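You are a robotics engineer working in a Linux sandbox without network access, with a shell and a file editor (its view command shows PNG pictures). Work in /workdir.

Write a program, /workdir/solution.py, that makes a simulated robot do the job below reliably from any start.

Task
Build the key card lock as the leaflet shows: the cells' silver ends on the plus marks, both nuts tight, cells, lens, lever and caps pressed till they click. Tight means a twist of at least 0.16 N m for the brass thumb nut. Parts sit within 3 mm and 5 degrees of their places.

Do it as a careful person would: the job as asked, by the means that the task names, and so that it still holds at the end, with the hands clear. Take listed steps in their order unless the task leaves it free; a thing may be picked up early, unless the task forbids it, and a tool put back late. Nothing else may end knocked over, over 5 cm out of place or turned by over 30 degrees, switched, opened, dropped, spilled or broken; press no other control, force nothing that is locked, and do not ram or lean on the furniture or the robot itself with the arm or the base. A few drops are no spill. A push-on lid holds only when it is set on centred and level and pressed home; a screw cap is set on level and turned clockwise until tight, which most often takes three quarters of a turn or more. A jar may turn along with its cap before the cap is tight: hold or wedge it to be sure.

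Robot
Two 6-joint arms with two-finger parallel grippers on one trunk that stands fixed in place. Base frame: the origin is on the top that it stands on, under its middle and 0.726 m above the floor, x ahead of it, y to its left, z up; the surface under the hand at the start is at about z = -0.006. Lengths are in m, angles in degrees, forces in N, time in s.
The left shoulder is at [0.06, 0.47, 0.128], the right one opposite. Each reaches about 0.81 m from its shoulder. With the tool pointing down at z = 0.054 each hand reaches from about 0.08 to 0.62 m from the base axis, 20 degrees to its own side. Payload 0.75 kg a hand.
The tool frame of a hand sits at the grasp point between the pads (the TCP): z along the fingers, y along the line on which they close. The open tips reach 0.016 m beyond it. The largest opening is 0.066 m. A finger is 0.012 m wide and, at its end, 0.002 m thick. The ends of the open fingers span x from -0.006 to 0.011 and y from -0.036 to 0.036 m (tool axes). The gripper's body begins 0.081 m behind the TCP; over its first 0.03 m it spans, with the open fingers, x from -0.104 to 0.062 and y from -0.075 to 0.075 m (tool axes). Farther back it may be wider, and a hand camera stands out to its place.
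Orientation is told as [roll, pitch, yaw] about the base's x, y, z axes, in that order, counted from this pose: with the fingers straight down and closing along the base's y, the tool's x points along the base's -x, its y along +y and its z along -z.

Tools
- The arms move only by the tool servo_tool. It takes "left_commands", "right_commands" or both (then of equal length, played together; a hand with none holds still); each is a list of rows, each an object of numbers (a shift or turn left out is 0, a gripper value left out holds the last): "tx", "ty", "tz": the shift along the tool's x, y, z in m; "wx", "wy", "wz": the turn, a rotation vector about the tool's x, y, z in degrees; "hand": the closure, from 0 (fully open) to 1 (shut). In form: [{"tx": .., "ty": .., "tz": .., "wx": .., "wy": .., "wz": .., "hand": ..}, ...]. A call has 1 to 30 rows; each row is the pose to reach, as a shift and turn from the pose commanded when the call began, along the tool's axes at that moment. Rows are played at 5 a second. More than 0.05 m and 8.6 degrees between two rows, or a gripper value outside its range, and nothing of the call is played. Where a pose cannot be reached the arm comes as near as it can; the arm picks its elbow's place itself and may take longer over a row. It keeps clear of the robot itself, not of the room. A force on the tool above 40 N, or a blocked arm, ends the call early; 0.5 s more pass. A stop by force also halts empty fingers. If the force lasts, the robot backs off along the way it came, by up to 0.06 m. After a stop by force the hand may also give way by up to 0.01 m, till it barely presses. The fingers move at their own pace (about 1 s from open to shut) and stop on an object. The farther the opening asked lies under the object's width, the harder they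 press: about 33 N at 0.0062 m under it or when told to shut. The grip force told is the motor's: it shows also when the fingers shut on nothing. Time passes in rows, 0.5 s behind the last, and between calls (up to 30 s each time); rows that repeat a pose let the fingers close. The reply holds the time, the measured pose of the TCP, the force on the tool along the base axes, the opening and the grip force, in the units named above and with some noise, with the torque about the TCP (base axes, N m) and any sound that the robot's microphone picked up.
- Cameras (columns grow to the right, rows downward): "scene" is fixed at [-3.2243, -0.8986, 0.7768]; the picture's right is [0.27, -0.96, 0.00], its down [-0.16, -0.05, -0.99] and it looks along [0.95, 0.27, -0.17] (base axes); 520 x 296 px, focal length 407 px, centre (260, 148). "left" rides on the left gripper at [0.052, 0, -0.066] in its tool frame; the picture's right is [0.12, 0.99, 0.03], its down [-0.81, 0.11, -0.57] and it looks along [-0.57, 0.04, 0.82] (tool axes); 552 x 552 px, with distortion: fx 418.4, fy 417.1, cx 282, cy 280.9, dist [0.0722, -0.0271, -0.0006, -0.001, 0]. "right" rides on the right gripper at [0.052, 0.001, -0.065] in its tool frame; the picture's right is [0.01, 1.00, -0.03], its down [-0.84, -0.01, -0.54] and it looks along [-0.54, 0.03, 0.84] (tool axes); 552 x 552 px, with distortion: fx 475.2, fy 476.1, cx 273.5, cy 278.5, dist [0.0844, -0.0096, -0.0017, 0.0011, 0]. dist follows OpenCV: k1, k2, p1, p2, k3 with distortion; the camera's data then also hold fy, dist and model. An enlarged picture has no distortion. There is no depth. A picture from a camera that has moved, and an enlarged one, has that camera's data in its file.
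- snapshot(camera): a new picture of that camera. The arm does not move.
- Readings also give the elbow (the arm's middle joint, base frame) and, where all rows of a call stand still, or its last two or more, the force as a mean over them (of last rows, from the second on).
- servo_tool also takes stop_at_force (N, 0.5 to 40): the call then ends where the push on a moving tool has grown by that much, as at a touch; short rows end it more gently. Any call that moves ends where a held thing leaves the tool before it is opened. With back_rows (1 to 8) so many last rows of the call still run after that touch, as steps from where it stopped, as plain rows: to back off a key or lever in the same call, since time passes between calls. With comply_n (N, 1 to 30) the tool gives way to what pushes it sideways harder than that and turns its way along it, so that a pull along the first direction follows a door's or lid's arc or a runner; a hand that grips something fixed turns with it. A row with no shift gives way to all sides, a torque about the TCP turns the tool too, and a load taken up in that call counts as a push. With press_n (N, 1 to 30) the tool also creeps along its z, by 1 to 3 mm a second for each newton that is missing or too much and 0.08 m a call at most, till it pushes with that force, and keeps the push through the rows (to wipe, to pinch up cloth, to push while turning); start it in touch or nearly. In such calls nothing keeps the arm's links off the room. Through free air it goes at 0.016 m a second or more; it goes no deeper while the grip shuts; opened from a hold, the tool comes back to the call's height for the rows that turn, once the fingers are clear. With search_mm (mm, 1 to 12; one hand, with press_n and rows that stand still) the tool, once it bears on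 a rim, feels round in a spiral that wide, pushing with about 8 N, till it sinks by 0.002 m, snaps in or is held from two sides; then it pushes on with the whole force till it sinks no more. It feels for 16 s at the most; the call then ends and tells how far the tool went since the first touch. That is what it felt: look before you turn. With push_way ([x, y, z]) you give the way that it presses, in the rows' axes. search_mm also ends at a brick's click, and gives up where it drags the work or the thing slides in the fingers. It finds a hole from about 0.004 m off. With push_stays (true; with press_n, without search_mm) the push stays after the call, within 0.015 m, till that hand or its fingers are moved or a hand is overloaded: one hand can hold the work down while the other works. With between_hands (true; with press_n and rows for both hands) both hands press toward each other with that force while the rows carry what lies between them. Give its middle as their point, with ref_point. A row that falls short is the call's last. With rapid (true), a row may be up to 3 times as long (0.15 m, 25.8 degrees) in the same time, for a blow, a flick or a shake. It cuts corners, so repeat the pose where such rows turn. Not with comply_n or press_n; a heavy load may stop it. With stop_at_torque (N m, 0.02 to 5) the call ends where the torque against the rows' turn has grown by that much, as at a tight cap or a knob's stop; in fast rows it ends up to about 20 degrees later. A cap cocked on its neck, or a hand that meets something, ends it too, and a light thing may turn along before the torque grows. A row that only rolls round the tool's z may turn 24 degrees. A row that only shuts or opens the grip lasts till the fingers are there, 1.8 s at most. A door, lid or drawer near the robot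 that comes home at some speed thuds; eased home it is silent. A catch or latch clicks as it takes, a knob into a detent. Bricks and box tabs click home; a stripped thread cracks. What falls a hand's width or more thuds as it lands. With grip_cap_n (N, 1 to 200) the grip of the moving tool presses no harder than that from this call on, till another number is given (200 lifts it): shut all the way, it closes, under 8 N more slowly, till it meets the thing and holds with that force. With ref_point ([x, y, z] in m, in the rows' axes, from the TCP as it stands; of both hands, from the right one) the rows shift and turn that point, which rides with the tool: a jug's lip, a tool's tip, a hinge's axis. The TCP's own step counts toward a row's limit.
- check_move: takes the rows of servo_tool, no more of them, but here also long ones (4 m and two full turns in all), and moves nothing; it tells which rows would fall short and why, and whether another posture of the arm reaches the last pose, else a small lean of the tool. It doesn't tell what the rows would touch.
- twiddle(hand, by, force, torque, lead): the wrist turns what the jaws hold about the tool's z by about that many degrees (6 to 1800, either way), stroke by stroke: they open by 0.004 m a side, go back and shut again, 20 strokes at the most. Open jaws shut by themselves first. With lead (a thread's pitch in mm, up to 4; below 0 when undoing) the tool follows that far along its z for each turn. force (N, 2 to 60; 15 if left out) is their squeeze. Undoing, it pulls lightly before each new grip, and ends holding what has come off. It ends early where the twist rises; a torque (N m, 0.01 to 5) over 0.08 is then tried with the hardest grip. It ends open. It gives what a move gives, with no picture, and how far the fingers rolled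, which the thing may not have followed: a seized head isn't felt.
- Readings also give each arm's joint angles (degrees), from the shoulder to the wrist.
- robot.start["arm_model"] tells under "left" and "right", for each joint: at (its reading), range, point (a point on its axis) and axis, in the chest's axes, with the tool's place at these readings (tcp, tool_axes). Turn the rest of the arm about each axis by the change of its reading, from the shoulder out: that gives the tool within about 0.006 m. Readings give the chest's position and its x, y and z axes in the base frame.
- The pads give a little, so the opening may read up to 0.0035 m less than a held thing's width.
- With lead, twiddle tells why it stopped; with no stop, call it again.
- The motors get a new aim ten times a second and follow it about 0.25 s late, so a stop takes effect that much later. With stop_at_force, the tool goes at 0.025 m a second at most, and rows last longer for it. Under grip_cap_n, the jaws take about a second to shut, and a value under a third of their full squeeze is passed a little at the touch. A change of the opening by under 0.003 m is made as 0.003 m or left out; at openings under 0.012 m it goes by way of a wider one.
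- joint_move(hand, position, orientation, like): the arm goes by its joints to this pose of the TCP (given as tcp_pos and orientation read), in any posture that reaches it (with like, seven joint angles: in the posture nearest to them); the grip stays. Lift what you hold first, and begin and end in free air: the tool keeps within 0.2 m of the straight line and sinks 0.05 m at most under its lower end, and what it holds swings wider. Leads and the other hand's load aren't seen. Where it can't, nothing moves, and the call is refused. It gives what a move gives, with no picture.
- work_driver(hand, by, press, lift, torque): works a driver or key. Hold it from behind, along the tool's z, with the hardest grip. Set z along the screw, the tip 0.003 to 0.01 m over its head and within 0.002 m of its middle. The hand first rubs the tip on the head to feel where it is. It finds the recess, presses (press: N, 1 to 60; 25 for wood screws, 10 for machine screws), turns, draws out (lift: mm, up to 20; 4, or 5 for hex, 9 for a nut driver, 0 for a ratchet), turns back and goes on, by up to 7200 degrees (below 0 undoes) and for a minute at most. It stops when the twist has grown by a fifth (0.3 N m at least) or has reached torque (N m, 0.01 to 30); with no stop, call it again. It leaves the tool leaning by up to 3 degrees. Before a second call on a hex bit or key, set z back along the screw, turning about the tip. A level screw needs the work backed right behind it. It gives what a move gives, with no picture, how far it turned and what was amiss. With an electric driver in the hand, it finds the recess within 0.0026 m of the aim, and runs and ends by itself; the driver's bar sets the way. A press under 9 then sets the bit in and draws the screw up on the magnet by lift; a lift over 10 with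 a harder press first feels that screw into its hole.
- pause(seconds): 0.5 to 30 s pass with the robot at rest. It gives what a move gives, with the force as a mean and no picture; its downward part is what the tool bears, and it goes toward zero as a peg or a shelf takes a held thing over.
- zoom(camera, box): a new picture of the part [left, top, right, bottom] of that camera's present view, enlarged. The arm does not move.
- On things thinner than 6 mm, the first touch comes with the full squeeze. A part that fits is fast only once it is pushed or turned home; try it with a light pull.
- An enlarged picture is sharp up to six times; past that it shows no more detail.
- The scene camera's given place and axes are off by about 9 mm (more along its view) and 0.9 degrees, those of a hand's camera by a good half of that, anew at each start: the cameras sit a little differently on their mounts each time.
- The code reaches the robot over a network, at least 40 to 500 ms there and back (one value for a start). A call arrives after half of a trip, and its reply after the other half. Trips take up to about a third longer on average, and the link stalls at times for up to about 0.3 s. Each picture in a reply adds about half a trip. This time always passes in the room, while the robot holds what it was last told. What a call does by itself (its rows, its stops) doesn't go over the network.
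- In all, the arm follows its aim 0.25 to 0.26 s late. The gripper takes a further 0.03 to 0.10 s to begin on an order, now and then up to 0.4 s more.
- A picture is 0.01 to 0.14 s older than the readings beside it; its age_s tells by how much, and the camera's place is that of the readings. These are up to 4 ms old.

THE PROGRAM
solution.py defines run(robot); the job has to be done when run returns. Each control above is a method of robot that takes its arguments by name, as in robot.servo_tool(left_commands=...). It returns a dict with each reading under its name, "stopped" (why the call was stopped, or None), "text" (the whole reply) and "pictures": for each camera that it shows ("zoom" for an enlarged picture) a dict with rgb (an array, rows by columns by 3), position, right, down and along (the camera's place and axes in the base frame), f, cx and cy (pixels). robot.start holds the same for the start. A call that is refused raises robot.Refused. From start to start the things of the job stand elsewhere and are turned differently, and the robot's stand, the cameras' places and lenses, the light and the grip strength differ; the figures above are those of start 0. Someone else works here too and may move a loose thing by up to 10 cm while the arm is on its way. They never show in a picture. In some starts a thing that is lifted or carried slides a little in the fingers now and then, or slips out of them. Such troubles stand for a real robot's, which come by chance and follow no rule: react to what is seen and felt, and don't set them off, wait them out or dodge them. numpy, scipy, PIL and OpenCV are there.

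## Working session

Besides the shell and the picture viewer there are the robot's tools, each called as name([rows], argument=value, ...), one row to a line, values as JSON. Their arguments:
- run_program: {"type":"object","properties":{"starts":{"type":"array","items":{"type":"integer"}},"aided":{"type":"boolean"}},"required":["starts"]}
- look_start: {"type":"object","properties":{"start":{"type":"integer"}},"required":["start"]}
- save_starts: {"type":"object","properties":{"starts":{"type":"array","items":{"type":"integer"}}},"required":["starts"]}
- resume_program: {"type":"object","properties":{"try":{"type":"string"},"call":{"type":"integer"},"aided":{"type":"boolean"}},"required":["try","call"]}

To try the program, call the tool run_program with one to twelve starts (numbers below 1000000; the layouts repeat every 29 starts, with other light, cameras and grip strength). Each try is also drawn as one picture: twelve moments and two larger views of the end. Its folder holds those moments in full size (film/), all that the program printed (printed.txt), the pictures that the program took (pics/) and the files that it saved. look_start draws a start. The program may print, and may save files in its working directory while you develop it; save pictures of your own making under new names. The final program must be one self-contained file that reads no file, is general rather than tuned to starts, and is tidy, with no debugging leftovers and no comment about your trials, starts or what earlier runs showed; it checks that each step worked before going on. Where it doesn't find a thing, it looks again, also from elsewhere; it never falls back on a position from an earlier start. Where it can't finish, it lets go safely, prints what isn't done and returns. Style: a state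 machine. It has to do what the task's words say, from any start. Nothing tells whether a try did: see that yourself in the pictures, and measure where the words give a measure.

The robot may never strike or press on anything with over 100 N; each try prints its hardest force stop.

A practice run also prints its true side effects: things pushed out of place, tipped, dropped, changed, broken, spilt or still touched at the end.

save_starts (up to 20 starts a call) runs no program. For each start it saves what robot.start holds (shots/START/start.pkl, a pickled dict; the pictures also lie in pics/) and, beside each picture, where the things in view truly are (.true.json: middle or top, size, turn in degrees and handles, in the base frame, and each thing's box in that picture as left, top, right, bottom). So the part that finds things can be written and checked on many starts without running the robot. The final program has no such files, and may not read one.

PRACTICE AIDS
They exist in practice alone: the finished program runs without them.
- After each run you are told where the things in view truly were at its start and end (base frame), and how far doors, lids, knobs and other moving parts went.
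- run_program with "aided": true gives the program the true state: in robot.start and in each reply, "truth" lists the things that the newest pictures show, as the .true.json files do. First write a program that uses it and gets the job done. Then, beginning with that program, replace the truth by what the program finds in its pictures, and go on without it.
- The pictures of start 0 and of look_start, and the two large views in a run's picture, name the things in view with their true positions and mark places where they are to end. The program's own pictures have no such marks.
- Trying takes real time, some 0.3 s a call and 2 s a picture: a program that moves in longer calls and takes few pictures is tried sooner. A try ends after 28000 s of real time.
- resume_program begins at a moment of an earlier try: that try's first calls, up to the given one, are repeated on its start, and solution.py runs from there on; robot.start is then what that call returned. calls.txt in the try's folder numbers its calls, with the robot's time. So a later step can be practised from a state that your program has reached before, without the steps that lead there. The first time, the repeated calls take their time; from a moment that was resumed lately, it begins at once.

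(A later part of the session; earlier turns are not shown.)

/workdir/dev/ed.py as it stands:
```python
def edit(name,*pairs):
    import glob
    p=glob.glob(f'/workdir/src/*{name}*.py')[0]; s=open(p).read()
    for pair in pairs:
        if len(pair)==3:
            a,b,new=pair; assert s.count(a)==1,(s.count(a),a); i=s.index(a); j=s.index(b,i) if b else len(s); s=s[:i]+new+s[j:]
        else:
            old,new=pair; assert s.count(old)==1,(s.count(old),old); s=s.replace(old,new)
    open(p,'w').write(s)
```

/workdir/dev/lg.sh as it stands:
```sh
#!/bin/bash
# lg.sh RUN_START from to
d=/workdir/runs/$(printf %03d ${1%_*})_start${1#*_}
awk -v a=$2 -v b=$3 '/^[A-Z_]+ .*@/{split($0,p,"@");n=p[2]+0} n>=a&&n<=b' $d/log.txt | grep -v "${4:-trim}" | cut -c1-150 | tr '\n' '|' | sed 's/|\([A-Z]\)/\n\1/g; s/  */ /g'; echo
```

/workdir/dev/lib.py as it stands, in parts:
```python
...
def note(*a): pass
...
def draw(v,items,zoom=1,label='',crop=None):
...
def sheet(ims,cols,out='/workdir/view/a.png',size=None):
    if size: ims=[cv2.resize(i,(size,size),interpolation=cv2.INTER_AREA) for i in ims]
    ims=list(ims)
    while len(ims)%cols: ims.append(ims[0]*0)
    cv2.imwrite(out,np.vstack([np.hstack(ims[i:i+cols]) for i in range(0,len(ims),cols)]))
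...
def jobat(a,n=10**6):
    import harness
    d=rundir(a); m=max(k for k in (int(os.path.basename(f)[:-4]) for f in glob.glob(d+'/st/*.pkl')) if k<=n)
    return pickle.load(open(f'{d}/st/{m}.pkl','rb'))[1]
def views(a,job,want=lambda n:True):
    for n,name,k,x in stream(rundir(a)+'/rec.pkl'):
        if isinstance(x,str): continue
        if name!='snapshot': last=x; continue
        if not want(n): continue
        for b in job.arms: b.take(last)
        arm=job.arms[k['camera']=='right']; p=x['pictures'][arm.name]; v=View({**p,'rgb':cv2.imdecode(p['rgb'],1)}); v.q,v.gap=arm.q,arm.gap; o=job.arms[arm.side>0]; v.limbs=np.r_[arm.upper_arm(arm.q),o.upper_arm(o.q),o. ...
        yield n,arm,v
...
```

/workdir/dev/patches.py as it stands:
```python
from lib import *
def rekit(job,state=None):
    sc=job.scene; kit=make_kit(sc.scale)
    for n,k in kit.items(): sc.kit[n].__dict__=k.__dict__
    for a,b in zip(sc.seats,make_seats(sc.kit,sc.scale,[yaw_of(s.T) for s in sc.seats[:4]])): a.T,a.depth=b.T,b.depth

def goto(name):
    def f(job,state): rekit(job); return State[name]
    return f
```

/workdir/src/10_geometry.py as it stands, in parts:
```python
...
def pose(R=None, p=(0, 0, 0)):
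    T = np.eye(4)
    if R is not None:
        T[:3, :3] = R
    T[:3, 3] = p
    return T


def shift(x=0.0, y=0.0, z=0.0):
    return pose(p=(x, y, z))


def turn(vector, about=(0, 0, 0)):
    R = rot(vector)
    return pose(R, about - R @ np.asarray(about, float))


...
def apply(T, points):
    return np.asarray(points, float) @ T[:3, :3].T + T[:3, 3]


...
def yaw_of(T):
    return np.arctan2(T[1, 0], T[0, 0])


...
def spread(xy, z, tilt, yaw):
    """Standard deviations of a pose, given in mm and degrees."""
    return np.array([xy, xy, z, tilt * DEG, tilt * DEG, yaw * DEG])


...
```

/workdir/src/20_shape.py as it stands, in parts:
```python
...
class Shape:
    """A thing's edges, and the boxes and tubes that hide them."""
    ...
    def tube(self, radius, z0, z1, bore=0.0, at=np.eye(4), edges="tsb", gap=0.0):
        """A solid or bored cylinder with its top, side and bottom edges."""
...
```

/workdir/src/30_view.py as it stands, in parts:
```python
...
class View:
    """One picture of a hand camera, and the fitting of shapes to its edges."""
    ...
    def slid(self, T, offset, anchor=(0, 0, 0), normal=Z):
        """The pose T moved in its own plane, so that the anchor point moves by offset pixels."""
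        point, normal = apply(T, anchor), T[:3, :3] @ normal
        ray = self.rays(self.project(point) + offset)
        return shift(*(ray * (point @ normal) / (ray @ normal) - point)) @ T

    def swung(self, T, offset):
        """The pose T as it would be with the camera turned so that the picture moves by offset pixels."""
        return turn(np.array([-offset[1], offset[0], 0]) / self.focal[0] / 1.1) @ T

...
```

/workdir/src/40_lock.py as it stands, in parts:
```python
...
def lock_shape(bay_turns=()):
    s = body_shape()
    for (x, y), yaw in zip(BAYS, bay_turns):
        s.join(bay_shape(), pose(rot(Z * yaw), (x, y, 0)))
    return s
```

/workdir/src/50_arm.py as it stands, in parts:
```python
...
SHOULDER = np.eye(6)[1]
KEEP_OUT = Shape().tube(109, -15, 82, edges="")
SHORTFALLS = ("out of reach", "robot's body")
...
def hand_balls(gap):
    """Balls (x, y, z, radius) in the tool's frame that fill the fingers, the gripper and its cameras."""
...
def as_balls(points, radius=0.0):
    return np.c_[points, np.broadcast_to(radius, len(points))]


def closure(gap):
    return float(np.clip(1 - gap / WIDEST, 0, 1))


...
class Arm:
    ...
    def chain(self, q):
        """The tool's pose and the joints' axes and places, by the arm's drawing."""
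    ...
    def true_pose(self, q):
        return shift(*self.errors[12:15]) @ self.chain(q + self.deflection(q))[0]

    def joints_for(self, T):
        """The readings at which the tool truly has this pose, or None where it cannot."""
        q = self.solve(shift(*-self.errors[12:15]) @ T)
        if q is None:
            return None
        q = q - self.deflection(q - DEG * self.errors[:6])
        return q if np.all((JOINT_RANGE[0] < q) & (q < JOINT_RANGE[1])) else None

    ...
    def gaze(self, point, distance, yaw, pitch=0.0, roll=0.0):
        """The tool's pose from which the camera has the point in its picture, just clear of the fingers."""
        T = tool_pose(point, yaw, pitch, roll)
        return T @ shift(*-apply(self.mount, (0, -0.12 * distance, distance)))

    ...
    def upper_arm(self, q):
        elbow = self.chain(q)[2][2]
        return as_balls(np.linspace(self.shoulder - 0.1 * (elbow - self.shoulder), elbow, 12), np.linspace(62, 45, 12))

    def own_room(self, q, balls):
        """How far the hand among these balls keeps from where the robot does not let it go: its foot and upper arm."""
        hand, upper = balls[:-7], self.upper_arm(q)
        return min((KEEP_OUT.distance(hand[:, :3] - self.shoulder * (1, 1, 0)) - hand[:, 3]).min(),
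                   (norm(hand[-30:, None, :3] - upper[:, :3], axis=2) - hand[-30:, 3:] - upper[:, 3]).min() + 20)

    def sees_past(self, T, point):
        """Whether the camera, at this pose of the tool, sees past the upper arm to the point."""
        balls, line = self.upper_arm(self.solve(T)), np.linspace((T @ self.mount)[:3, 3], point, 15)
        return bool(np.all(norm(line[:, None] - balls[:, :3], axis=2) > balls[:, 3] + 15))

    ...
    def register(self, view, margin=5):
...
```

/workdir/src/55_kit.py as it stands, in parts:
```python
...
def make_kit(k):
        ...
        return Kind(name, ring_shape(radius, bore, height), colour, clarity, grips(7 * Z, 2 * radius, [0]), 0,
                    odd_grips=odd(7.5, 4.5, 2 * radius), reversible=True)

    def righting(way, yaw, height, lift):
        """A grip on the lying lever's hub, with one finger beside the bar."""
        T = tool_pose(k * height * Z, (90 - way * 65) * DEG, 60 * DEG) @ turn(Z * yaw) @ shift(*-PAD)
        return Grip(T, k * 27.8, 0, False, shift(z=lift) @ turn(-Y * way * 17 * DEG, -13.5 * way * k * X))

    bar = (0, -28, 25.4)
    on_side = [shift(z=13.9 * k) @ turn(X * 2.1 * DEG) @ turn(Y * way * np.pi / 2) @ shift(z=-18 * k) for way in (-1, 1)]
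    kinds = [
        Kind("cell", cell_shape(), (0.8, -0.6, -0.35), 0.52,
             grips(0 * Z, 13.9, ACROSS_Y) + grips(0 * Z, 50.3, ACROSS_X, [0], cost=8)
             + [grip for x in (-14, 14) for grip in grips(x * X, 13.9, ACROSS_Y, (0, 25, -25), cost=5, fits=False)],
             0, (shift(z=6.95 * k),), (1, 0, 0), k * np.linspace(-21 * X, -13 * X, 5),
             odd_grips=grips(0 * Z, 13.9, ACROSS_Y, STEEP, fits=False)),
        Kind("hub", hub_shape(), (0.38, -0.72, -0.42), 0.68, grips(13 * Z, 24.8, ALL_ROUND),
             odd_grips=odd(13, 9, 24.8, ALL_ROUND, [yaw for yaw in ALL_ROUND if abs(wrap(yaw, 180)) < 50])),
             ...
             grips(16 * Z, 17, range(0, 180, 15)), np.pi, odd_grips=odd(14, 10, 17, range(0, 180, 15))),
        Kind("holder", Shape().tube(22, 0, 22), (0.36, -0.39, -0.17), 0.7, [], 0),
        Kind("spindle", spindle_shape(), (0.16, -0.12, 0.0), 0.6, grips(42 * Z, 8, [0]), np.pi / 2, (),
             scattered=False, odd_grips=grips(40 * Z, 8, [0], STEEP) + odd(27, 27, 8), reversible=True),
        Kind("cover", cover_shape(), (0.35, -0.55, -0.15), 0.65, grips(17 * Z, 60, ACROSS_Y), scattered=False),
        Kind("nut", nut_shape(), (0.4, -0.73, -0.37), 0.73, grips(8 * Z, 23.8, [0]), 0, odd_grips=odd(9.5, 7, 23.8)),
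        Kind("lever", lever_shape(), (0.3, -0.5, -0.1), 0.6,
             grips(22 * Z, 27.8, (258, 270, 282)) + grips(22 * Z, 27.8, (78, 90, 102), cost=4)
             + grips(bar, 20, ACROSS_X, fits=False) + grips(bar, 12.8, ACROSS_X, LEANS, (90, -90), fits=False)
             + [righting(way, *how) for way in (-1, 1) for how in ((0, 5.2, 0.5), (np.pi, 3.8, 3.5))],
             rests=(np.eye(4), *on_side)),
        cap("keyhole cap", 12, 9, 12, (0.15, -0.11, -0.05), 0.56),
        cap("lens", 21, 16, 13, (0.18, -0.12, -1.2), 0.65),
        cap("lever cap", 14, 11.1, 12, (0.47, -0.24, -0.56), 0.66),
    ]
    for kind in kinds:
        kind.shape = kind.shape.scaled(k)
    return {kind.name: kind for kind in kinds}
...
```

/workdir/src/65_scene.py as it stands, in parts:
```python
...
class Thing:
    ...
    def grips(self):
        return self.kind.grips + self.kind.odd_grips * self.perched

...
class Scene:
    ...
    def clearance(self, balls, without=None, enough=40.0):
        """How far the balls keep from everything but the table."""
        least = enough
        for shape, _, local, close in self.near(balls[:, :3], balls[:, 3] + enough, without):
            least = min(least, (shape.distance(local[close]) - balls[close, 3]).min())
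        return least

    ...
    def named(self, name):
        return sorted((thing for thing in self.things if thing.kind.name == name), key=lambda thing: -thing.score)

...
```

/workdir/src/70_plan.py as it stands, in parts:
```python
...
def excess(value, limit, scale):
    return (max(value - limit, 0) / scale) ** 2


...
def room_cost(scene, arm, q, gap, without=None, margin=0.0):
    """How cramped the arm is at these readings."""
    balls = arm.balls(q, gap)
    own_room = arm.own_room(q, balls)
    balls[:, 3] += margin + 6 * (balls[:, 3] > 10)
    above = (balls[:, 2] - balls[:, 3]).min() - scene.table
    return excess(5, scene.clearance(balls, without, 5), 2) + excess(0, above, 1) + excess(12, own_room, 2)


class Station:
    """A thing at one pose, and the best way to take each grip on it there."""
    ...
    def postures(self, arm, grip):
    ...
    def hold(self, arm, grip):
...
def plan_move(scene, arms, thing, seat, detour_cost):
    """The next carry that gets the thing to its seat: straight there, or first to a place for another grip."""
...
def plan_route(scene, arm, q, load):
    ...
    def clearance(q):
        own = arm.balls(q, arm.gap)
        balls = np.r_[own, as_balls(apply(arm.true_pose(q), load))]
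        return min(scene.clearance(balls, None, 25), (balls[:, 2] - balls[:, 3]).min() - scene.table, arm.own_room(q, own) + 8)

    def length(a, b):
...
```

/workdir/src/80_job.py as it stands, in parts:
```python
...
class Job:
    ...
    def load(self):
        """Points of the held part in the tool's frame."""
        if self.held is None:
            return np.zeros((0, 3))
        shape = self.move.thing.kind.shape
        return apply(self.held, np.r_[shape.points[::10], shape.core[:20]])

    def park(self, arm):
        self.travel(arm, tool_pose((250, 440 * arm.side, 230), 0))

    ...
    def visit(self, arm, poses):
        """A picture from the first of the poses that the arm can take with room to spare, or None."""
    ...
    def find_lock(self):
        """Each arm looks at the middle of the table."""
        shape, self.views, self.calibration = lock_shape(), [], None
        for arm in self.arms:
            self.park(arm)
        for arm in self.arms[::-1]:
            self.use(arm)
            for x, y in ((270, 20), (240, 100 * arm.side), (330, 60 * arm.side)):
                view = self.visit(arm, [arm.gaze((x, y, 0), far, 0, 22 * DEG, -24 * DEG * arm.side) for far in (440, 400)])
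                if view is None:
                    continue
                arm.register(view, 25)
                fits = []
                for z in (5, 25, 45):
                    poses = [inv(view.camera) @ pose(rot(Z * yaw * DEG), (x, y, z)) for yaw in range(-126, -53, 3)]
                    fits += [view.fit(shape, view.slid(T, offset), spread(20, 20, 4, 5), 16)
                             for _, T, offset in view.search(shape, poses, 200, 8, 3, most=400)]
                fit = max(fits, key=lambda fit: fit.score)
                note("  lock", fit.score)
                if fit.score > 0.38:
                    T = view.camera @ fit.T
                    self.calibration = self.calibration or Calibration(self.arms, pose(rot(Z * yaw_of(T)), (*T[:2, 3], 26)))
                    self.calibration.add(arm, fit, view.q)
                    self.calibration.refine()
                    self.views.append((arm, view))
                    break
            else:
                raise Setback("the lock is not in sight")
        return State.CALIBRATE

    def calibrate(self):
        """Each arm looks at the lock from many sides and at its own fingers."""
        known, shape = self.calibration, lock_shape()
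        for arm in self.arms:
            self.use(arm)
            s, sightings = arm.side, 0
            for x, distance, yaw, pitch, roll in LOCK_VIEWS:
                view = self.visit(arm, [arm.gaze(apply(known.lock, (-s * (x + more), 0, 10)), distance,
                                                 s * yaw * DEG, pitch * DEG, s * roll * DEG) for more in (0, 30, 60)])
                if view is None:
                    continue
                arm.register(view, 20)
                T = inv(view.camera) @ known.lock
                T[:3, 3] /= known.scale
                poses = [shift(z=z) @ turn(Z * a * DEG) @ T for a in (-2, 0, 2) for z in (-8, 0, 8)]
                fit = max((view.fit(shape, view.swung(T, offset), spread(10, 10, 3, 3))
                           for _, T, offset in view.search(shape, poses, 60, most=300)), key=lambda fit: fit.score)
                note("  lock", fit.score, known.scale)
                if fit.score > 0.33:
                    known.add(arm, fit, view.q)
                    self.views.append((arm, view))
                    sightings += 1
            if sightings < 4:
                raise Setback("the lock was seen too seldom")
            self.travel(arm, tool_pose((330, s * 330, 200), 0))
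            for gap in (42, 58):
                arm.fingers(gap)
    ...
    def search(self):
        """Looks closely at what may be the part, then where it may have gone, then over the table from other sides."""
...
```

```bash
cd /workdir/dev; cat > e.py <<'E'
from ed import *
edit('50_arm',('''KEEP_OUT = Shape().tube(109, -15, 82, edges="")''','''FOOT = np.array([(x, side * y, 52, radius) for x, y, radius in ((-19, 46, 68), (47, 29, 66)) for side in (-1, 1)])'''),
('''    def own_room(self, q, balls):''','''    def sees_past''','''    def own_room(self, q, gap):
        """How far the hand keeps from where the robot does not let it go: its foot and upper arm."""
        hand = hand_balls(round(gap))
        hand = np.c_[apply(self.chain(q - self.lag(q, 0))[0], hand[:, :3]), hand[:, 3]]
        return min(between(hand, FOOT + (*self.shoulder[:2], 0, 0)), between(hand[-30:], self.upper_arm(q)) + 16)

'''),
('''def closure(gap):''','''def between(balls, others):
    return (norm(balls[:, None, :3] - others[:, :3], axis=2) - balls[:, 3:] - others[:, 3]).min()


def closure(gap):'''))
edit('70_plan',('''    own_room = arm.own_room(q, balls)
''',''),("excess(12, own_room, 2)","excess(8, arm.own_room(q, gap), 1.5)"),
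('''        own = arm.balls(q, arm.gap)
        balls = np.r_[own, as_balls(apply(arm.true_pose(q), load))]
        return min(scene.clearance(balls, None, 25), (balls[:, 2] - balls[:, 3]).min() - scene.table, arm.own_room(q, own) + 8)
''','''        balls = np.r_[arm.balls(q, arm.gap), as_balls(apply(arm.true_pose(q), load))]
        above = (balls[:, 2] - balls[:, 3]).min() - scene.table
        return min(scene.clearance(balls, None, 25), above, arm.own_room(q, arm.gap) + 10)
'''))
edit('55_kit',('''    bar = (0, -28, 25.4)
''','''    along_bar = [grip for y, cost in ((-28, 0), (-55, 5), (-80, 12)) for width, rolls in ((20, [0]), (12.8, (90, -90)))
                 for grip in grips((0, y, 25.4), width, ACROSS_X, LEANS, rolls, cost, False)]
'''),('''             + grips(bar, 20, ACROSS_X, fits=False) + grips(bar, 12.8, ACROSS_X, LEANS, (90, -90), fits=False)
             + [righting''','''             + along_bar + [righting'''))
E
python e.py; cat > t_lev.py <<'E'
from lib import *
from patches import *
job=jobat('31_109',711); rekit(job); sc=job.scene
for a in job.arms: a.shunned.clear()
th=sc.named('lever')[0]; print(th.T)
t=time.time(); m=plan_move(sc,job.arms,th,job.seat,14); print(m.cost,m.source.cost,m.target.cost,m.grip.T[:3,3],m.grip.width,time.time()-t)
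st=Station(sc,th,th.T); arm=job.arms[1]
for g in th.grips:
    h=st.hold(arm,g)
    if h.cost<150: q=arm.joints_for(h.T@g.T); print(g.T[:3,3],g.width,'%.0f %.0f own %.0f'%(h.cost,st.postures(arm,g)[0][0],arm.own_room(q,h.gap)),q/DEG)
E
python t_lev.py
```

```text
[[   0.05   -0.98   -0.2    45.13]
 [  -0.      0.2    -0.98 -578.67]
 [   1.      0.05    0.01    8.61]
 [   0.      0.      0.      1.  ]]
64.12075517497027 0.9035238051060117 0.2428089244202999 [ 11.5  -76.22  24.76] 11.848158405431148 7.809366464614868
[ 10.59 -28.38  23.95] 11.848158405431148 140 2 own -7 [-81.58 -25.76 159.15  -6.07  45.98 -58.3 ]
[ 11.11 -28.27  24.37] 11.848158405431148 96 2 own -4 [-81.67 -25.8  159.03  -6.06  46.13 -48.4 ]
[ 11.5  -28.08  24.76] 11.848158405431148 52 2 own -2 [-81.79 -25.82 158.94  -6.05  46.24 -38.53]
[ 10.   -48.41  23.51] 11.848158405431148 99 1 own -4 [-74.14 -23.46 158.06  -5.97  45.09 119.15]
[ 10.   -53.41  23.51] 11.848158405431148 94 1 own -5 [-72.43 -22.82 157.69  -5.98  44.97 -59.14]
[ 10.59 -48.45  23.08] 11.848158405431148 96 1 own -6 [-74.04 -23.69 158.07  -5.95  45.32 129.23]
[ 10.59 -53.37  23.08] 11.848158405431148 105 1 own -5 [-72.35 -23.06 157.7   -5.97  45.19 -69.09]
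[ 10.59 -48.45  23.95] 11.848158405431148 113 1 own -6 [-74.19 -23.5  157.93  -5.95  45.27 109.08]
[ 10.59 -53.37  23.95] 11.848158405431148 76 1 own -5 [-72.51 -22.87 157.57  -5.97  45.15 -49.24]
[ 11.11 -48.56  22.66] 11.848158405431148 64 1 own -4 [-73.92 -23.89 158.07  -5.94  45.52 139.33]
[ 11.11 -53.26  22.66] 11.848158405431148 111 1 own -6 [-72.3  -23.28 157.72  -5.95  45.39 -79.06]
[ 11.11 -48.56  24.37] 11.848158405431148 128 1 own -7 [-74.22 -23.52 157.81  -5.94  45.42  99.04]
[ 11.11 -53.26  24.37] 11.848158405431148 43 1 own -2 [-72.62 -22.92 157.46  -5.96  45.3  -39.36]
[ 11.5  -48.74  22.26] 11.848158405431148 27 1 own 0 [-73.77 -24.04 158.07  -5.93  45.67 149.46]
[ 11.5  -53.08  22.26] 11.848158405431148 115 1 own -6 [-72.28 -23.48 157.75  -5.94  45.55 -89.06]
[ 11.5  -48.74  24.76] 11.848158405431148 115 1 own -6 [-74.22 -23.5  157.69  -5.94  45.53  89.04]
[ 11.5  -53.08  24.76] 11.848158405431148 16 1 own 2 [-72.74 -22.95 157.38  -5.95  45.42 -29.49]
[ 10.   -71.55  23.51] 11.848158405431148 57 1 own -3 [-66.67 -20.34 156.15  -5.83  44.26 126.58]
[ 10.   -76.55  23.51] 11.848158405431148 46 1 own -2 [-65.21 -19.62 155.68  -5.84  44.15 -51.97]
[ 10.59 -71.59  23.08] 11.848158405431148 38 1 own -1 [-66.56 -20.55 156.15  -5.81  44.47 136.66]
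[ 10.59 -76.51  23.08] 11.848158405431148 43 1 own -2 [-65.12 -19.84 155.68  -5.82  44.36 -61.91]
[ 10.59 -71.59  23.95] 11.848158405431148 45 1 own -2 [-66.74 -20.39 156.03  -5.82  44.44 116.49]
[ 10.59 -76.51  23.95] 11.848158405431148 21 1 own 1 [-65.3  -19.69 155.56  -5.82  44.34 -42.08]
[ 11.11 -71.7   22.66] 11.848158405431148 10 1 own 4 [-66.43 -20.74 156.15  -5.8   44.65 146.77]
[ 11.11 -76.4   22.66] 11.848158405431148 46 1 own -2 [-65.05 -20.05 155.7   -5.81  44.55 -71.86]
[ 11.11 -71.7   24.37] 11.848158405431148 48 1 own -2 [-66.78 -20.42 155.91  -5.81  44.59 106.44]
[ 11.11 -76.4   24.37] 11.848158405431148 1 1 own 7 [-65.41 -19.74 155.46  -5.81  44.49 -32.2 ]
[ 11.5  -71.89  22.26] 11.848158405431148 2 2 own 7 [-66.28 -20.87 156.15  -5.79  44.79 156.9 ]
[ 11.5  -76.22  22.26] 11.848158405431148 46 1 own -2 [-65.01 -20.24 155.74  -5.8   44.69 -81.84]
[ 11.5  -71.89  24.76] 11.848158405431148 35 1 own -1 [-66.8  -20.41 155.79  -5.8   44.7   96.41]
[ 11.5  -76.22  24.76] 11.848158405431148 1 1 own 13 [-65.53 -19.79 155.38  -5.81  44.61 -22.34]
[8.98 4.19 7.65] 25.73271903679577 45 10 own -0 [-117.06   -0.15  146.28    9.     67.46  150.14]
[ 6.72  3.13 10.68] 25.73271903679577 39 10 own -0 [-116.62    0.75  145.84    9.29   67.03  -29.7 ]
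```

```bash
cd /workdir/dev; ./lg.sh 31_109 640 693 | grep -n "^CHOOSE lever" | head -3; ./lg.sh 31_111 0 75 "trim\|route\|off" | cut -c1-700
```

```text
7:CHOOSE lever @689 t=1188| plan lever right cost 112 (68,11) gaps 40,40 from [ 45. -579.] to [150. 81.] lean 37
FIND_LOCK @0 t=0| # 5| lock 0.60| # 8| lock 0.38
CALIBRATE @8 t=11| # 10| lock 0.28 0.97| # 12| lock 0.30 0.97| # 14| lock 0.26 0.97| # 16| lock 0.25 0.97| # 18| lock 0.25 0.97| # 20| lock 0.24 0.97| # 22| lock 0.25 0.97
SETBACK the lock was seen too seldom
RECOVER @22 t=27
FIND_LOCK @22 t=27| # 27| lock 0.29| # 29| lock 0.66| # 32| lock 0.40
CALIBRATE @32 t=42| # 34| lock 0.29 0.96| # 36| lock 0.28 0.96| # 38| lock 0.25 0.96| # 40| lock 0.21 0.96| # 42| lock 0.22 0.96| # 44| lock 0.26 0.96| # 46| lock 0.22 0.96
SETBACK the lock was seen too seldom
RECOVER @46 t=58
FIND_LOCK @46 t=58| # 51| lock 0.22| # 53| lock 0.66| # 56| lock 0.38
CALIBRATE @56 t=72| # 58| lock 0.30 0.96| # 60| lock 0.31 0.96| # 62| lock 0.26 0.96| # 64| lock 0.23 0.96| # 66| lock 0.24 0.96| # 68| lock 0.22 0.96| # 70| lock 0.25 0.96
SETBACK the lock was seen too seldom
RECOVER @70 t=89
FIND_LOCK @70 t=89| # 75| lock 0.31| # 77| lock 0.67| # 80| lock 0.40|
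```

```bash
cd /workdir/dev; ./lg.sh 31_111 80 135 "trim\|route\|off" | cut -c1-500 | head -8;  python show.py 31_111 5 8 10 12 27 32 z=0.8 c=3
```

```text
CALIBRATE @80 t=103| # 82| lock 0.32 0.95| # 84| lock 0.40 0.95| # 86| lock 0.63 1.00| # 88| lock 0.60 1.01| # 90| lock 0.64 1.04| # 92| lock 0.68 1.03| # 94| lock 0.65 1.01| # 97| fingers 0.95 [2.07 -0.2 -4.07 0.35 0.26 0.64]| # 99| fingers 0.96 [0.17 0.11 -0.44 0.41 0.4 0.35]| # 102| lock 0.72 0.97| # 104| lock 0.68 0.96| # 106| lock 0.74 0.95| # 108| lock 0.81 0.95| # 110| lock 0.74 0.95| # 112| lock 0.76 0.95| # 114| lock 0.77 0.95| # 117| fingers 0.86 [-0.04 -0.44 0.03 -0.41 0.47 -0.2 ]| # 
SURVEY @119 t=149|leaflet 0.66 [434.05 -104.2 1.33]| # 122| # 124| # 126| # 128| # 130| # 132| # 134| # 136| # 138| # 140| # 142| # 146| # 148| # 150| # 152| # 154| # 156| # 158| # 160| # 162| # 164| # 166|leaflet 0.63 [428.92 -108.16 0.66]|cover [0.09 0.1 0.1 0.1 0.44 0.44 0.44 0.44 0.44 0.49 0.49 0.49 0.55 0.55 0.55 0.55 0.55 0.57 0.57 0.57 0.57 0.57 0.72 0.72 0.72 0.83 0.83 0.83 0.83 0|
```

View /workdir/view/a.png

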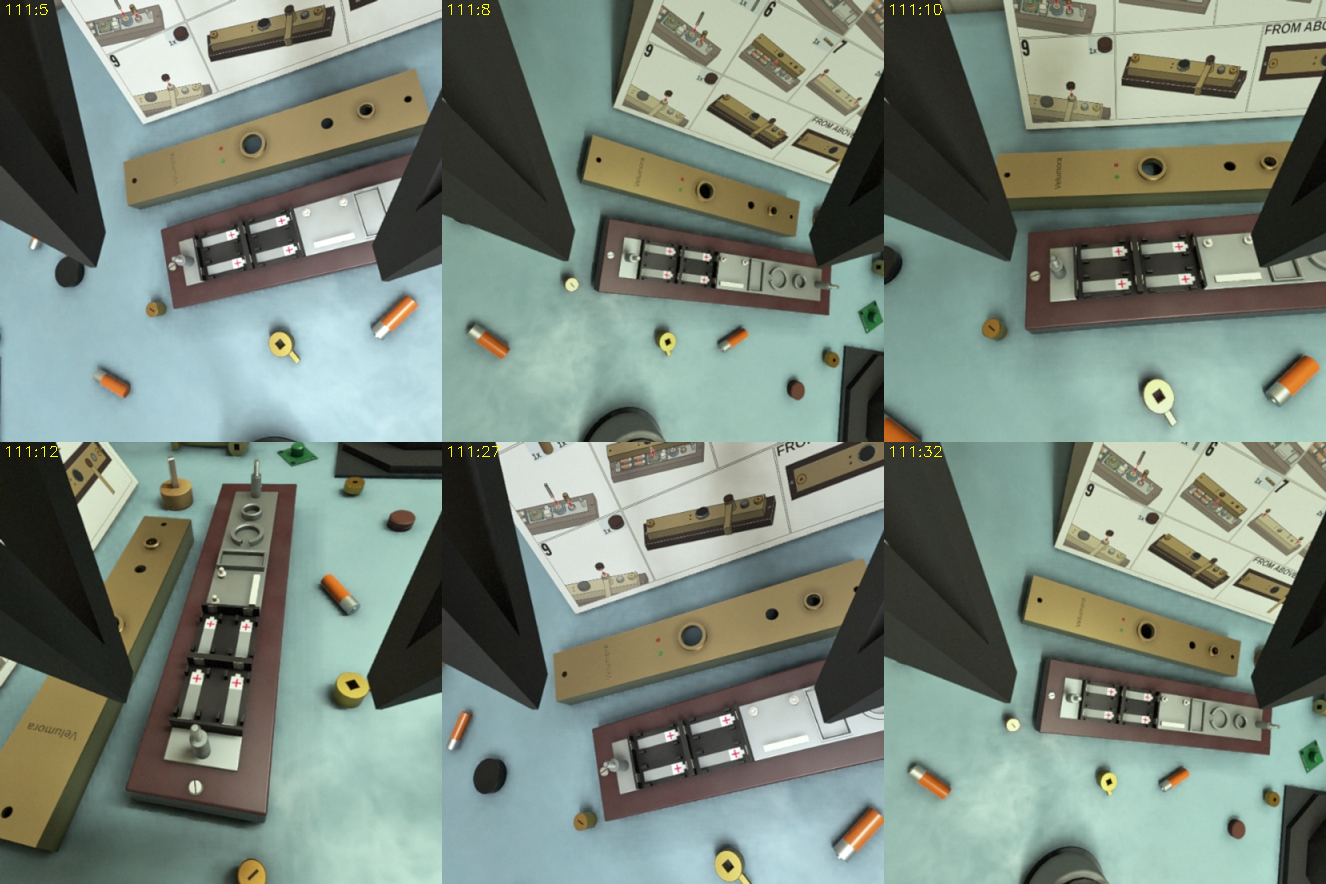

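```bash
cd /workdir/dev; cat ../src/60_calibration.py; grep -h -A8 "^FIND_LOCK" ../runs/0[23]*/log.txt | grep -B7 CALIB | grep " lock" | awk '{printf "%s ",$2}'; echo; grep -h "^  lock .* .*" ../runs/0[23]*/log.txt | awk 'NF==3{print $2}' | sort -n | awk '{printf "%s ",$1}' | cut -c1-400
cat > first_views.py <<'E'
from lib import *
import harness
out=[]
for d in sorted(glob.glob('/workdir/runs/0[123]*_start*')):
    if not os.path.exists(d+'/log.txt'): continue
    L=open(d+'/log.txt').read()
    if not L.startswith('FIND_LOCK'): continue
    a=f"{int(d.split('/')[-1][:3])}_{d.split('start')[-1]}"
    import re
    ns=[int(x) for x in re.findall(r'# (\d+)',L[:L.index('CALIBRATE')])]
    try: job=jobat(a)
    except Exception as e: print(a,e); continue
    for n,arm,v in views(a,job,lambda m:m in ns):
        truth=inv(v.camera)@job.scene.lock; truth[:3,3]/=job.scene.scale
        e=arm.errors; arm.errors=0*e; arm.register(v,25); arm.errors=e
        out.append((a,n,{'rgb':v.rgb,'f':v.focal[0],'fy':v.focal[1],'cx':v.centre[0]+.5,'cy':v.centre[1]+.5,'dist':v.dist},v.blocked,v.camera,truth))
        if n==ns[-1]: break
pickle.dump(out,open('/tmp/first.pkl','wb')); print(len(out))
E
python first_views.py
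```

```text
# ---------------------------------------------------------------- calibration

class Calibration:
    """Finds both arms' errors, the lock's pose and the kit's size from sightings of the lock and the fingers."""

    ARM_MEAN = np.r_[np.zeros(15), -0.6, -0.5]
    ARM_SPREAD = np.r_[1.5, 0.6, 0.6, 3, 3, 3, 4, 4, 12, 0.6, 0.6, 0.6, 0.7, 0.7, 0.7, 0.4, 0.4]

    def __init__(self, arms, lock):
        self.arms = arms
        self.mean = np.r_[self.ARM_MEAN, self.ARM_MEAN, lock[:3, 3], yaw_of(lock), 0.97]
        self.spread = np.r_[self.ARM_SPREAD, self.ARM_SPREAD, 50, 50, 10, 0.2, 0.05]
        self.values = self.mean.copy()
        self.sightings = []
        self.use(self.values)

    def use(self, values):
        self.arms[0].errors, self.arms[1].errors = values[:17], values[17:34]
        self.lock, self.scale = pose(rot(Z * values[37]), values[34:37]), values[38]

    def add(self, arm, fit, q=None):
        """Adds a sighting of the lock's nominal shape from the joint angles q, or without them one of the fingers."""
        covariance = np.linalg.inv(fit.information / 4 + 1e-4 * np.eye(6))
        if q is not None:
            lever = adjoint(inv(fit.T))
            covariance += lever @ np.diag(spread(0.3, 0.3, 0.12, 0.12) ** 2) @ lever.T
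        self.sightings.append((arm, q, fit.T, np.linalg.cholesky(np.linalg.inv(covariance)).T))
        self.refine()

    def miss(self, arm, q, seen, weight):
        if q is None:
            return weight @ twist_of(inv(arm.mount @ seen))
        T = inv(arm.true_pose(q) @ arm.mount) @ self.lock
        T[:3, 3] /= self.scale
        return weight @ twist_of(inv(seen) @ T)

    def refine(self):
        A, b = np.eye(len(self.values)), (self.mean - self.values) / self.spread
        misses = [self.miss(*sighting) for sighting in self.sightings]
        for sighting, miss in zip(self.sightings, misses):
            J, start = np.zeros((6, len(b))), 17 * self.arms.index(sighting[0])
            for k in itertools.chain(range(start, start + 17), range(34, 39)):
                self.use(self.values + 1e-3 * self.spread * (np.arange(len(b)) == k))
                J[:, k] = 1e3 * (self.miss(*sighting) - miss)
            trust = 1 if sighting is self.sightings[-1] else 1 / (1 + miss @ miss / 40)
            A, b = A + trust * J.T @ J, b - trust * J.T @ miss
        self.values = self.values + self.spread * np.linalg.solve(A, b)
        self.use(self.values)


0.61 0.64 0.55 0.62 0.63 0.67 0.62 0.45 
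0.21 0.22 0.22 0.22 0.23 0.24 0.24 0.25 0.25 0.25 0.25 0.25 0.26 0.26 0.26 0.28 0.28 0.29 0.30 0.30 0.31 0.32 0.40 0.47 0.48 0.48 0.51 0.51 0.51 0.52 0.52 0.52 0.52 0.52 0.52 0.52 0.53 0.54 0.54 0.55 0.55 0.55 0.55 0.55 0.55 0.55 0.55 0.55 0.56 0.56 0.56 0.56 0.56 0.56 0.56 0.57 0.57 0.57 0.57 0.58 0.59 0.59 0.59 0.59 0.59 0.60 0.60 0.60 0.60 0.60 0.60 0.60 0.60 0.60 0.60 0.60 0.61 0.61 0.61 0.61 
57
```

```bash
cd /workdir/dev; cat > t_first.py <<'E'
from lib import *
cv2.setNumThreads(1)
shape=lock_shape(); D=pickle.load(open('/tmp/first.pkl','rb')); out=[]
for a,n,pic,blocked,cam,truth in D[int(sys.argv[1])::2]:
    view=View(pic); view.blocked=blocked; view.camera=cam; t=time.time()
    fits=[]
    for z in (5,25,45):
        poses=[inv(cam)@pose(rot(Z*yaw*DEG),(270,20,z)) for yaw in range(-126,-53,3)]
        fits+=[view.fit(shape,view.slid(T,o),spread(20,20,4,5),16) for _,T,o in view.search(shape,poses,200,8,3,most=400)]
    fit=max(fits,key=lambda f:f.score); s0=fit.score; t1=time.time()
    for _ in range(2):
        poses=[shift(*fit.T[:3,3]*k)@fit.T@turn(Z*yaw*DEG) for k in(-.04,-.02,0,.02,.04) for yaw in(-1,0,1)]
        fit=max([fit]+[view.fit(shape,view.swung(T,o),spread(10,10,3,3),6) for _,T,o in view.search(shape,poses,70,4,5,most=400)],key=lambda f:f.score)
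    ref=view.fit(shape,truth,spread(10,10,3,3),6)
    print(a,n,'%.2f %.2f ref %.2f'%(s0,fit.score,ref.score),'%.0f'%norm(fit.T[:3,3]-truth[:3,3]),'%.1f %.1f'%(t1-t,time.time()-t1),end=' | ') if ref.score-min(s0,fit.score)>.03 else print('ok %.2f'%fit.score,end=' ')
E
(python t_first.py 0 > /tmp/a.txt & python t_first.py 1 > /tmp/b.txt; wait); cat /tmp/a.txt /tmp/b.txt
```

```text
ok 0.67 ok 0.67 ok 0.68 ok 0.68 ok 0.67 ok 0.68 ok 0.66 ok 0.67 ok 0.61 ok 0.55 ok 0.63 ok 0.62 ok 0.61 ok 0.55 ok 0.63 ok 0.62 ok 0.58 ok 0.54 ok 0.54 ok 0.56 31_106 10 0.36 0.62 ref 0.61 2 0.9 0.3 | ok 0.57 ok 0.63 31_109 5 0.29 0.29 ref 0.58 69 1.3 0.6 | 31_109 10 0.20 0.21 ref 0.67 197 1.1 0.5 | ok 0.64 ok 0.63 31_111 8 0.39 0.61 ref 0.61 5 1.3 0.6 | ok 0.62 15_15 8 0.62 0.66 ref 0.66 1 1.3 0.6 | ok 0.55 ok 0.61 16_15 8 0.62 0.66 ref 0.66 1 1.3 0.6 | ok 0.55 ok 0.56 ok 0.65 ok 0.62 ok 0.64 ok 0.62 ok 0.67 21_103 8 0.45 0.52 ref 0.52 4 1.4 0.6 | ok 0.63 ok 0.62 ok 0.67 23_103 8 0.45 0.52 ref 0.52 3 1.3 0.6 | ok 0.59 ok 0.57 ok 0.57 31_106 8 0.27 0.29 ref 0.58 117 1.2 0.5 | ok 0.64 ok 0.59 ok 0.69 ok 0.61 31_109 12 0.08 0.10 ref 0.70 392 1.1 0.6 | ok 0.67 ok 0.60 ok 0.65 
```

```bash
cd /workdir/dev; cat > q.py <<'E'
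from lib import *
D=pickle.load(open('/tmp/first.pkl','rb')); ims=[]; shape=lock_shape()
for a,n,pic,blocked,cam,truth in D:
    if (a,n) in (('31_109',5),('31_109',10),('31_106',8)):
        v=View(pic); v.blocked=blocked; ims.append(draw(v,[(shape,truth)],.8,a)); T=cam@truth; print(T[:3,3],yaw_of(T)/DEG)
sheet(ims,3)
E
python q.py; ls ../shots | wc -l; python - <<'E'
import json,glob
for s in range(29):
    for f in sorted(glob.glob(f'/workdir/shots/{s}/**/*.true.json',recursive=True)):
        d=json.load(open(f)); d=d if isinstance(d,list) else d.get('things',d)
        x=[t for t in d if 'door' in t['name'] or 'lock' in t['name']]
        if x: t=x[0]; print(s,t['name'],[round(1e3*v) for v in t.get('middle',t.get('top'))[:2]],round(t.get('turn',0)),end='; '); break
E
```

```text
[311.83 -83.94  34.19] -86.16905575213367
[ 325.59 -128.62   -6.45] -91.59800680425744
[ 341.42 -180.16   16.13] -89.00562381765678
40Traceback (most recent call last):
  File "<stdin>", line 6, in <module>
TypeError: 'NoneType' object is not subscriptable
```

View /workdir/view/a.png

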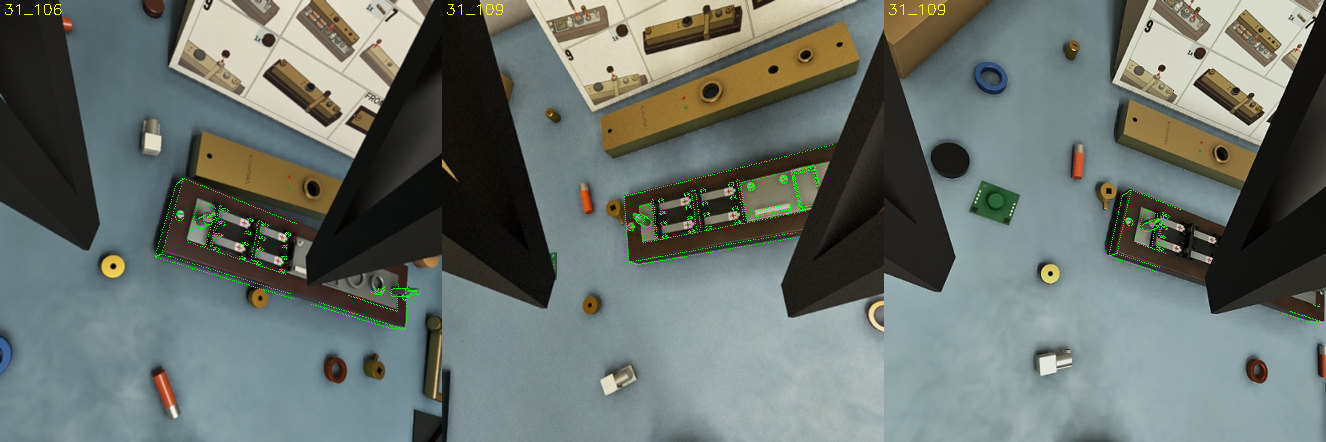

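```bash
cd /workdir/dev; cat > e.py <<'E'
from ed import *
edit('60_cal',('''class Calibration:''','''def search_lock(view, near):
    """The best fit of the lock's nominal shape in a picture, as it would lie somewhere round a point."""
    shape, fits = lock_shape(), []
    for y, z in itertools.product((-80, 0, 80), (-18, 0, 18)):
        poses = [inv(view.camera) @ pose(rot(Z * yaw * DEG), near + (0, y, z)) for yaw in range(-126, -53, 3)]
        fits += [view.fit(shape, view.slid(T, offset), spread(20, 20, 4, 5), 16)
                 for _, T, offset in view.search(shape, poses, 130, 8, 2, most=400)]
    return fit_lock(view, max(fits, key=lambda fit: fit.score).T)


def fit_lock(view, T):
    """The same from a rough pose in the camera's frame."""
    shape, fits = lock_shape(), []
    for _ in range(2):
        poses = [shift(*T[:3, 3] * k) @ T @ turn(Z * yaw * DEG) for k in np.linspace(-0.04, 0.04, 5) for yaw in (-2, 0, 2)]
        starts = [T] + [view.swung(start, offset) for _, start, offset in view.search(shape, poses, 70, 4, 4, most=400)]
        fits += [view.fit(shape, start, spread(10, 10, 3, 3)) for start in starts]
        best = max(fits, key=lambda fit: fit.score)
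        T = best.T
    return best


class Calibration:'''))
edit('80_job',('''        """Each arm looks at the middle of the table."""''','''                note("  lock", fit.score)
''','''        """Each arm looks for the lock from afar."""
        self.views, self.calibration = [], None
        for arm in self.arms:
            arm.errors = Calibration.ARM_MEAN
            self.park(arm)
        for arm in self.arms[::-1]:
            self.use(arm)
            middle = self.calibration.lock[:3, 3] if self.calibration else np.array([270, 0, 26])
            for point in middle + np.array([(0, 0, 0), (-30, 90, 0), (40, -90, 0), (60, 60, 0), (-30, -60, 0)]):
                view = self.visit(arm, [arm.gaze(point, far, 0, 22 * DEG, -24 * DEG * arm.side) for far in (415, 380)])
                if view is None:
                    continue
                arm.register(view, 25)
                fit = search_lock(view, point)
'''),("if fit.score > 0.38:","if fit.score > 0.45:"),
('''        known, shape = self.calibration, lock_shape()
''','''        known = self.calibration
'''),
('''                poses = [shift(z=z) @ turn(Z * a * DEG) @ T for''','''                note("  lock", fit.score, known''','''                fit = fit_lock(view, T)
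'''),("if fit.score > 0.33:","if fit.score > 0.41:"))
E
python e.py; grep -n "def lock_shape" -B2 -A3 ../src/40_lock.py; cat > t_first.py <<'E'
from lib import *
cv2.setNumThreads(1)
shape=lock_shape(); D=pickle.load(open('/tmp/first.pkl','rb')); out=[]
for a,n,pic,blocked,cam,truth in D[int(sys.argv[1])::2]:
    view=View(pic); view.blocked=blocked; view.camera=cam; t=time.time()
    ray=cam[:3,:3]@(0,-.12,1); p=cam[:3,3]+ray*(26-cam[2,3])/ray[2]
    fit=search_lock(view,p)
    ref=view.fit(shape,truth,spread(10,10,3,3),6)
    print(a,n,'%.2f ref %.2f'%(fit.score,ref.score),'%.0f'%norm(fit.T[:3,3]-truth[:3,3]),'%.1f'%(time.time()-t),end=' | ') if ref.score-fit.score>.03 else print('%.2f'%fit.score,end=' ')
E
(python t_first.py 0 > /tmp/a.txt & python t_first.py 1 > /tmp/b.txt; wait); cat /tmp/a.txt /tmp/b.txt; ./lg.sh 31_110 100 152 "trim\|route\|off" | grep -A1 "^CHECK\|^PUSH" | cut -c1-600
```

```text
52-
53-
54:def lock_shape(bay_turns=()):
55-    s = body_shape()
56-    for (x, y), yaw in zip(BAYS, bay_turns):
57-        s.join(bay_shape(), pose(rot(Z * yaw), (x, y, 0)))
0.67 0.67 0.68 0.68 0.67 0.68 0.66 0.67 0.61 0.55 0.63 0.62 0.61 0.55 0.63 0.62 0.58 0.54 0.54 0.56 31_106 10 0.37 ref 0.61 31 3.4 | 0.57 0.62 0.58 0.68 31_109 14 0.20 ref 0.63 143 3.3 | 0.63 0.62 0.62 15_15 8 0.63 ref 0.66 4 4.0 | 0.55 0.61 16_15 8 0.63 ref 0.66 4 3.9 | 0.55 0.56 0.65 0.62 0.64 0.62 0.67 0.52 0.63 0.62 0.67 0.52 0.59 0.57 0.57 0.58 0.64 0.59 0.69 0.61 31_109 12 0.12 ref 0.70 198 3.3 | 0.67 0.60 0.65 PUSH cell @108 t=174| push 2.00 [0.34 -0.52 7.5 ] [0.32 0.36 0.17] [0.2 1. 0.8] 11.60| push 2.00 [-0.11 0.33 0.81] [0.2 0.15 0.06] [0.2 -0.6 5.3] 11.60| push 2.00 [-0.11 0.34 0.74] [0.2 0.15 0.06] [-0.3 0.4 7.6] 11.60| SOUND heard: snap| push 4.67 [-0.12 0.55 -2.03] [0. -0.08 0. ] [-0.4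 0.2 4.3] 11.60
CHECK cell @114 t=185| # 117| # 119| located 0.70 0.70 [0.09 0.07 0.36] [0. 0.01 0.05]| measured 0.71 [-1.04 -0.65 3.44 0. 0.27 -0.34]| located 0.63 0.63 [-0.2 0.55 0.78] [-0.01 0.01 0.04]| measured 0.82 [-0.88 -0.19 -0.23 0.09 -0. 179.68]| sits cell 0.82 [-1.41 -0.23 -3.65] [0. 0.27 -0.34] True
CHECK cell @119 t=192| # 121| # 123| located 0.69 0.68 [0.15 0.2 -0.12] [0. 0.01 0.02]| measured 0.62 [-0.49 -0.11 1.27 -0. 0.49 -0.52]| located 0.69 0.69 [0.35 0.05 0.53] [0. -0. 0.]| measured 0.76 [0.04 -0.09 0.29 0. 0.08 -0.82]| sits cell 0.76 [-0.38 0.17 -0.07] [-0. 0.49 -0.52] True
CHOOSE cell @123 t=198| plan cell left cost 3 (0,3) gaps 27,20 from [365. 231.] to seat lean 0
--
PUSH cell @142 t=227| push 2.00 [0.02 0.63 7.08] [0.76 -0.12 -0.13] [-0.8 1.6 1.7] 11.60| push 2.00 [-0.11 -0.52 3.49] [0.11 -0.05 -0.09] [-1.9 -0.2 8.2] 11.60| push 2.00 [0.03 -0.29 2.22] [-0.01 -0.15 -0.08] [-1.6 0. 11.2] 11.60| push 2.00 [0.03 -0.29 2.22] [-0.01 -0.15 -0.08] [-1.2 0.4 13.1] 11.60| SOUND heard: snap| push 4.67 [-0.15 -0.35 -0.3 ] [-0.18 -0.21 -0.05] [1.2 1. 8. ] 11.60
CHECK cell @149 t=239| # 152| # 154| located 0.66 0.67 [0.48 -0.13 -0.6 ] [-0.05 -0.04 -0.04]| measured 0.72 [-1.21 -1.11 6.23 0. 0.39 0.22]| located 0.62 0.62 [-0.7 -0.61 -1.26] [-0.02 -0.06 -0. ]| measured 0.77 [-0.54 -0.18 1.17 0.27 0. -179.66]| sits cell 0.77 [-1.45 -0.43 -2.09] [0. 0.39 0.22] True|
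```

```bash
cd /workdir/dev; ./lg.sh 31_108 410 490 "trim\|route\|off" | cut -c1-700
```

```text
CARRY cover @416 t=568| # 419| held 0.65 58.50 [-0.91 0.03 -0.96 -0.19 -0.44 0.05]
LINE_UP cover @419 t=571| # 421| held 0.67 58.50 [-0.93 0.02 -0.97 -0.24 -0.45 0.05]
PUSH cover @423 t=576| push 2.00 [-0.02 0.27 27.95] [0.79 -0.01 -0.1 ] [0.1 0.3 -1.4] 58.50| push 2.00 [-0.95 1.23 19.96] [0.39 0.31 -0.08] [0.9 -1.5 -1.9] 58.50| push 2.00 [-0.8 1.77 9.88] [0.42 0.16 -0.1 ] [0. -0.2 -2. ] 58.50| push 2.00 [-0.84 1.43 0.43] [0.35 0.13 -0.1 ] [0.6 -1.1 -0.5] 58.50
CHECK cover @429 t=584| # 431| # 433| located 0.75 0.74 [0.29 -0.13 -0.06] [-0.05 -0.41 0.05]| measured 0.78 [-0.56 -0.23 0.76 0.34 0.05 -0.02]| located 0.77 0.93 [2.21 -2.98 -1.53] [0.01 0.01 -0.02]| measured 0.71 [-2.46 -2.31 3.17 0.11 -0.23 -0.37]| sits cover 0.78 [-1.73 -0.99 2.22] [0.34 0.05 -0.02] False
CHECK cover @433 t=587| # 435| # 437| located 0.77 0.81 [0.81 -1.12 -1.48] [0.11 -0.1 0.02]| measured 0.76 [-1.83 -1.06 2.29 -0.12 0.23 0.11]| located 0.73 0.87 [1.81 -2.27 -1.49] [0. -0.02 -0.01]| measured 0.72 [-1.83 -2.07 3.28 0.11 0.07 -0.11]| sits cover 0.76 [-1.99 -1.24 2.48] [0.11 0.07 -0.11] False
CHOOSE cover @437 t=592| plan cover left cost 0 (0,0) gaps 66,66 from [241. 52.] to seat lean 0
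SIGHT cover @437 t=592| # 440| located 0.78 0.78 [-0.16 -0.08 -0.59] [0. -0.01 -0.01]
INSPECT cover @440 t=596| # 442| seen cover 0.70 [-0.54 -1.82 0.73 -0.21 -0.25 -0.11]
PICK cover @442 t=598| # 445| close 0.77 [0.5 -0.32 -0.73 -0.06 0.05 -0.1 ]| glided [-0.77 1.11 -0.21]| landed [-0.07 -0.14 -1.54]| gripped 58.50 59.01 [0.2 -0.16 -1.53 -0.14 -0.39 0.11] [0.2 -0.3 -0.3]| # 450| held 0.67 58.50 [1.42 0.04 -1.21 -0.1 -5.22 -0.05]
CARRY cover @450 t=608| # 452| held 0.69 58.50 [1.4 0.02 -1.22 -0.16 -5.25 -0.06]
LINE_UP cover @452 t=609| # 454| held 0.73 58.50 [1.4 0.02 -1.23 -0.16 -5.25 -0.06]
PUSH cover @459 t=620| push 2.00 [-0.4 0.12 27.92] [0.45 0.27 -0.17] [0.1 -0.9 -2.9] 58.50| push 2.00 [-0.41 1.45 17.74] [0.55 0.18 -0.18] [-0.1 -0.5 -2.1] 58.50| push 2.00 [-0.73 0.31 8.44] [0.3 0.01 -0.12] [1.2 -2.8 -1.6] 58.50| push 2.00 [-0.78 0.05 1.09] [-0.01 -0.09 -0.09] [1.6 -4. 0.3] 58.50| push 2.00 [-0.78 0.06 1.02] [-0. -0.09 -0.09] [0.1 1.1 5.9] 58.50| push 4.67 [-0.98 0.04 0.97] [-0.17 -0.06 -0.1 ] [0.1 -1.3 15.6] 58.50
CHECK cover @467 t=632| # 469| # 472| located 0.83 0.94 [0.75 -1.55 -1.76] [0.07 -0. 0.03]| measured 0.78 [-2.04 -1.38 2.81 0.06 -0.05 -0.01]| located 0.72 0.48 [-0.29 -1.31 -0.35] [-0.02 0.04 -0.01]| measured 0.75 [-1.79 -0.87 2.48 -0.2 0.26 0.15]| sits cover 0.78 [-2.01 -0.86 2.01] [0.06 -0.05 -0.01] False
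REGRIP cover @472 t=637| # 476| located 0.81 0.81 [-0.05 0.17 -0.55] [-0. 0. -0.01]| glided [-0.83 0.78 -0.93]| landed [-0.31 -0.29 -0.69]| # 481| held 0.71 58.50 [2.42 0.04 1.3 -0.13 -0.41 -0.03]
PUSH cover @481 t=650| push 2.00 [-0.68 -0.42 1.13] [0.07 -0.05 -0.01] [-0.2 0.3 0.1] 58.50| push 2.00 [-1.02 -0.25 0.97] [0.07 0.05 -0.04] [-2.5 2. 7.6] 58.50
CHECK cover @485 t=655| # 487| # 489| located 0.82 0.85 [0.07 -0.89 -0.97] [0.08 -0.03 -0.01]| measured 0.77 [-1.76 -0.71 1.77 -0.32 -0.13 -0.33]| located 0.69 0.63 [1.03 -3.28 -1.52] [-0.01 -0.07 0.01]| measured 0.70 [-2.53 -0.85 1.86 0.64 -0.45 -0.17]| sits cover 0.77 [-2.05 -0.4 0.99] [-0.32 -0.13 -0.33] False
CHOOSE cover @489 t=659| plan nut left cost 3 (1,2) gaps 37,30 from [71. 56.] to seat lean 10
INSPECT nut @489 t=659| # 491| seen nut 0.74 [-2. 1.54 1.36 0.09 -0.06 0. ]|
```

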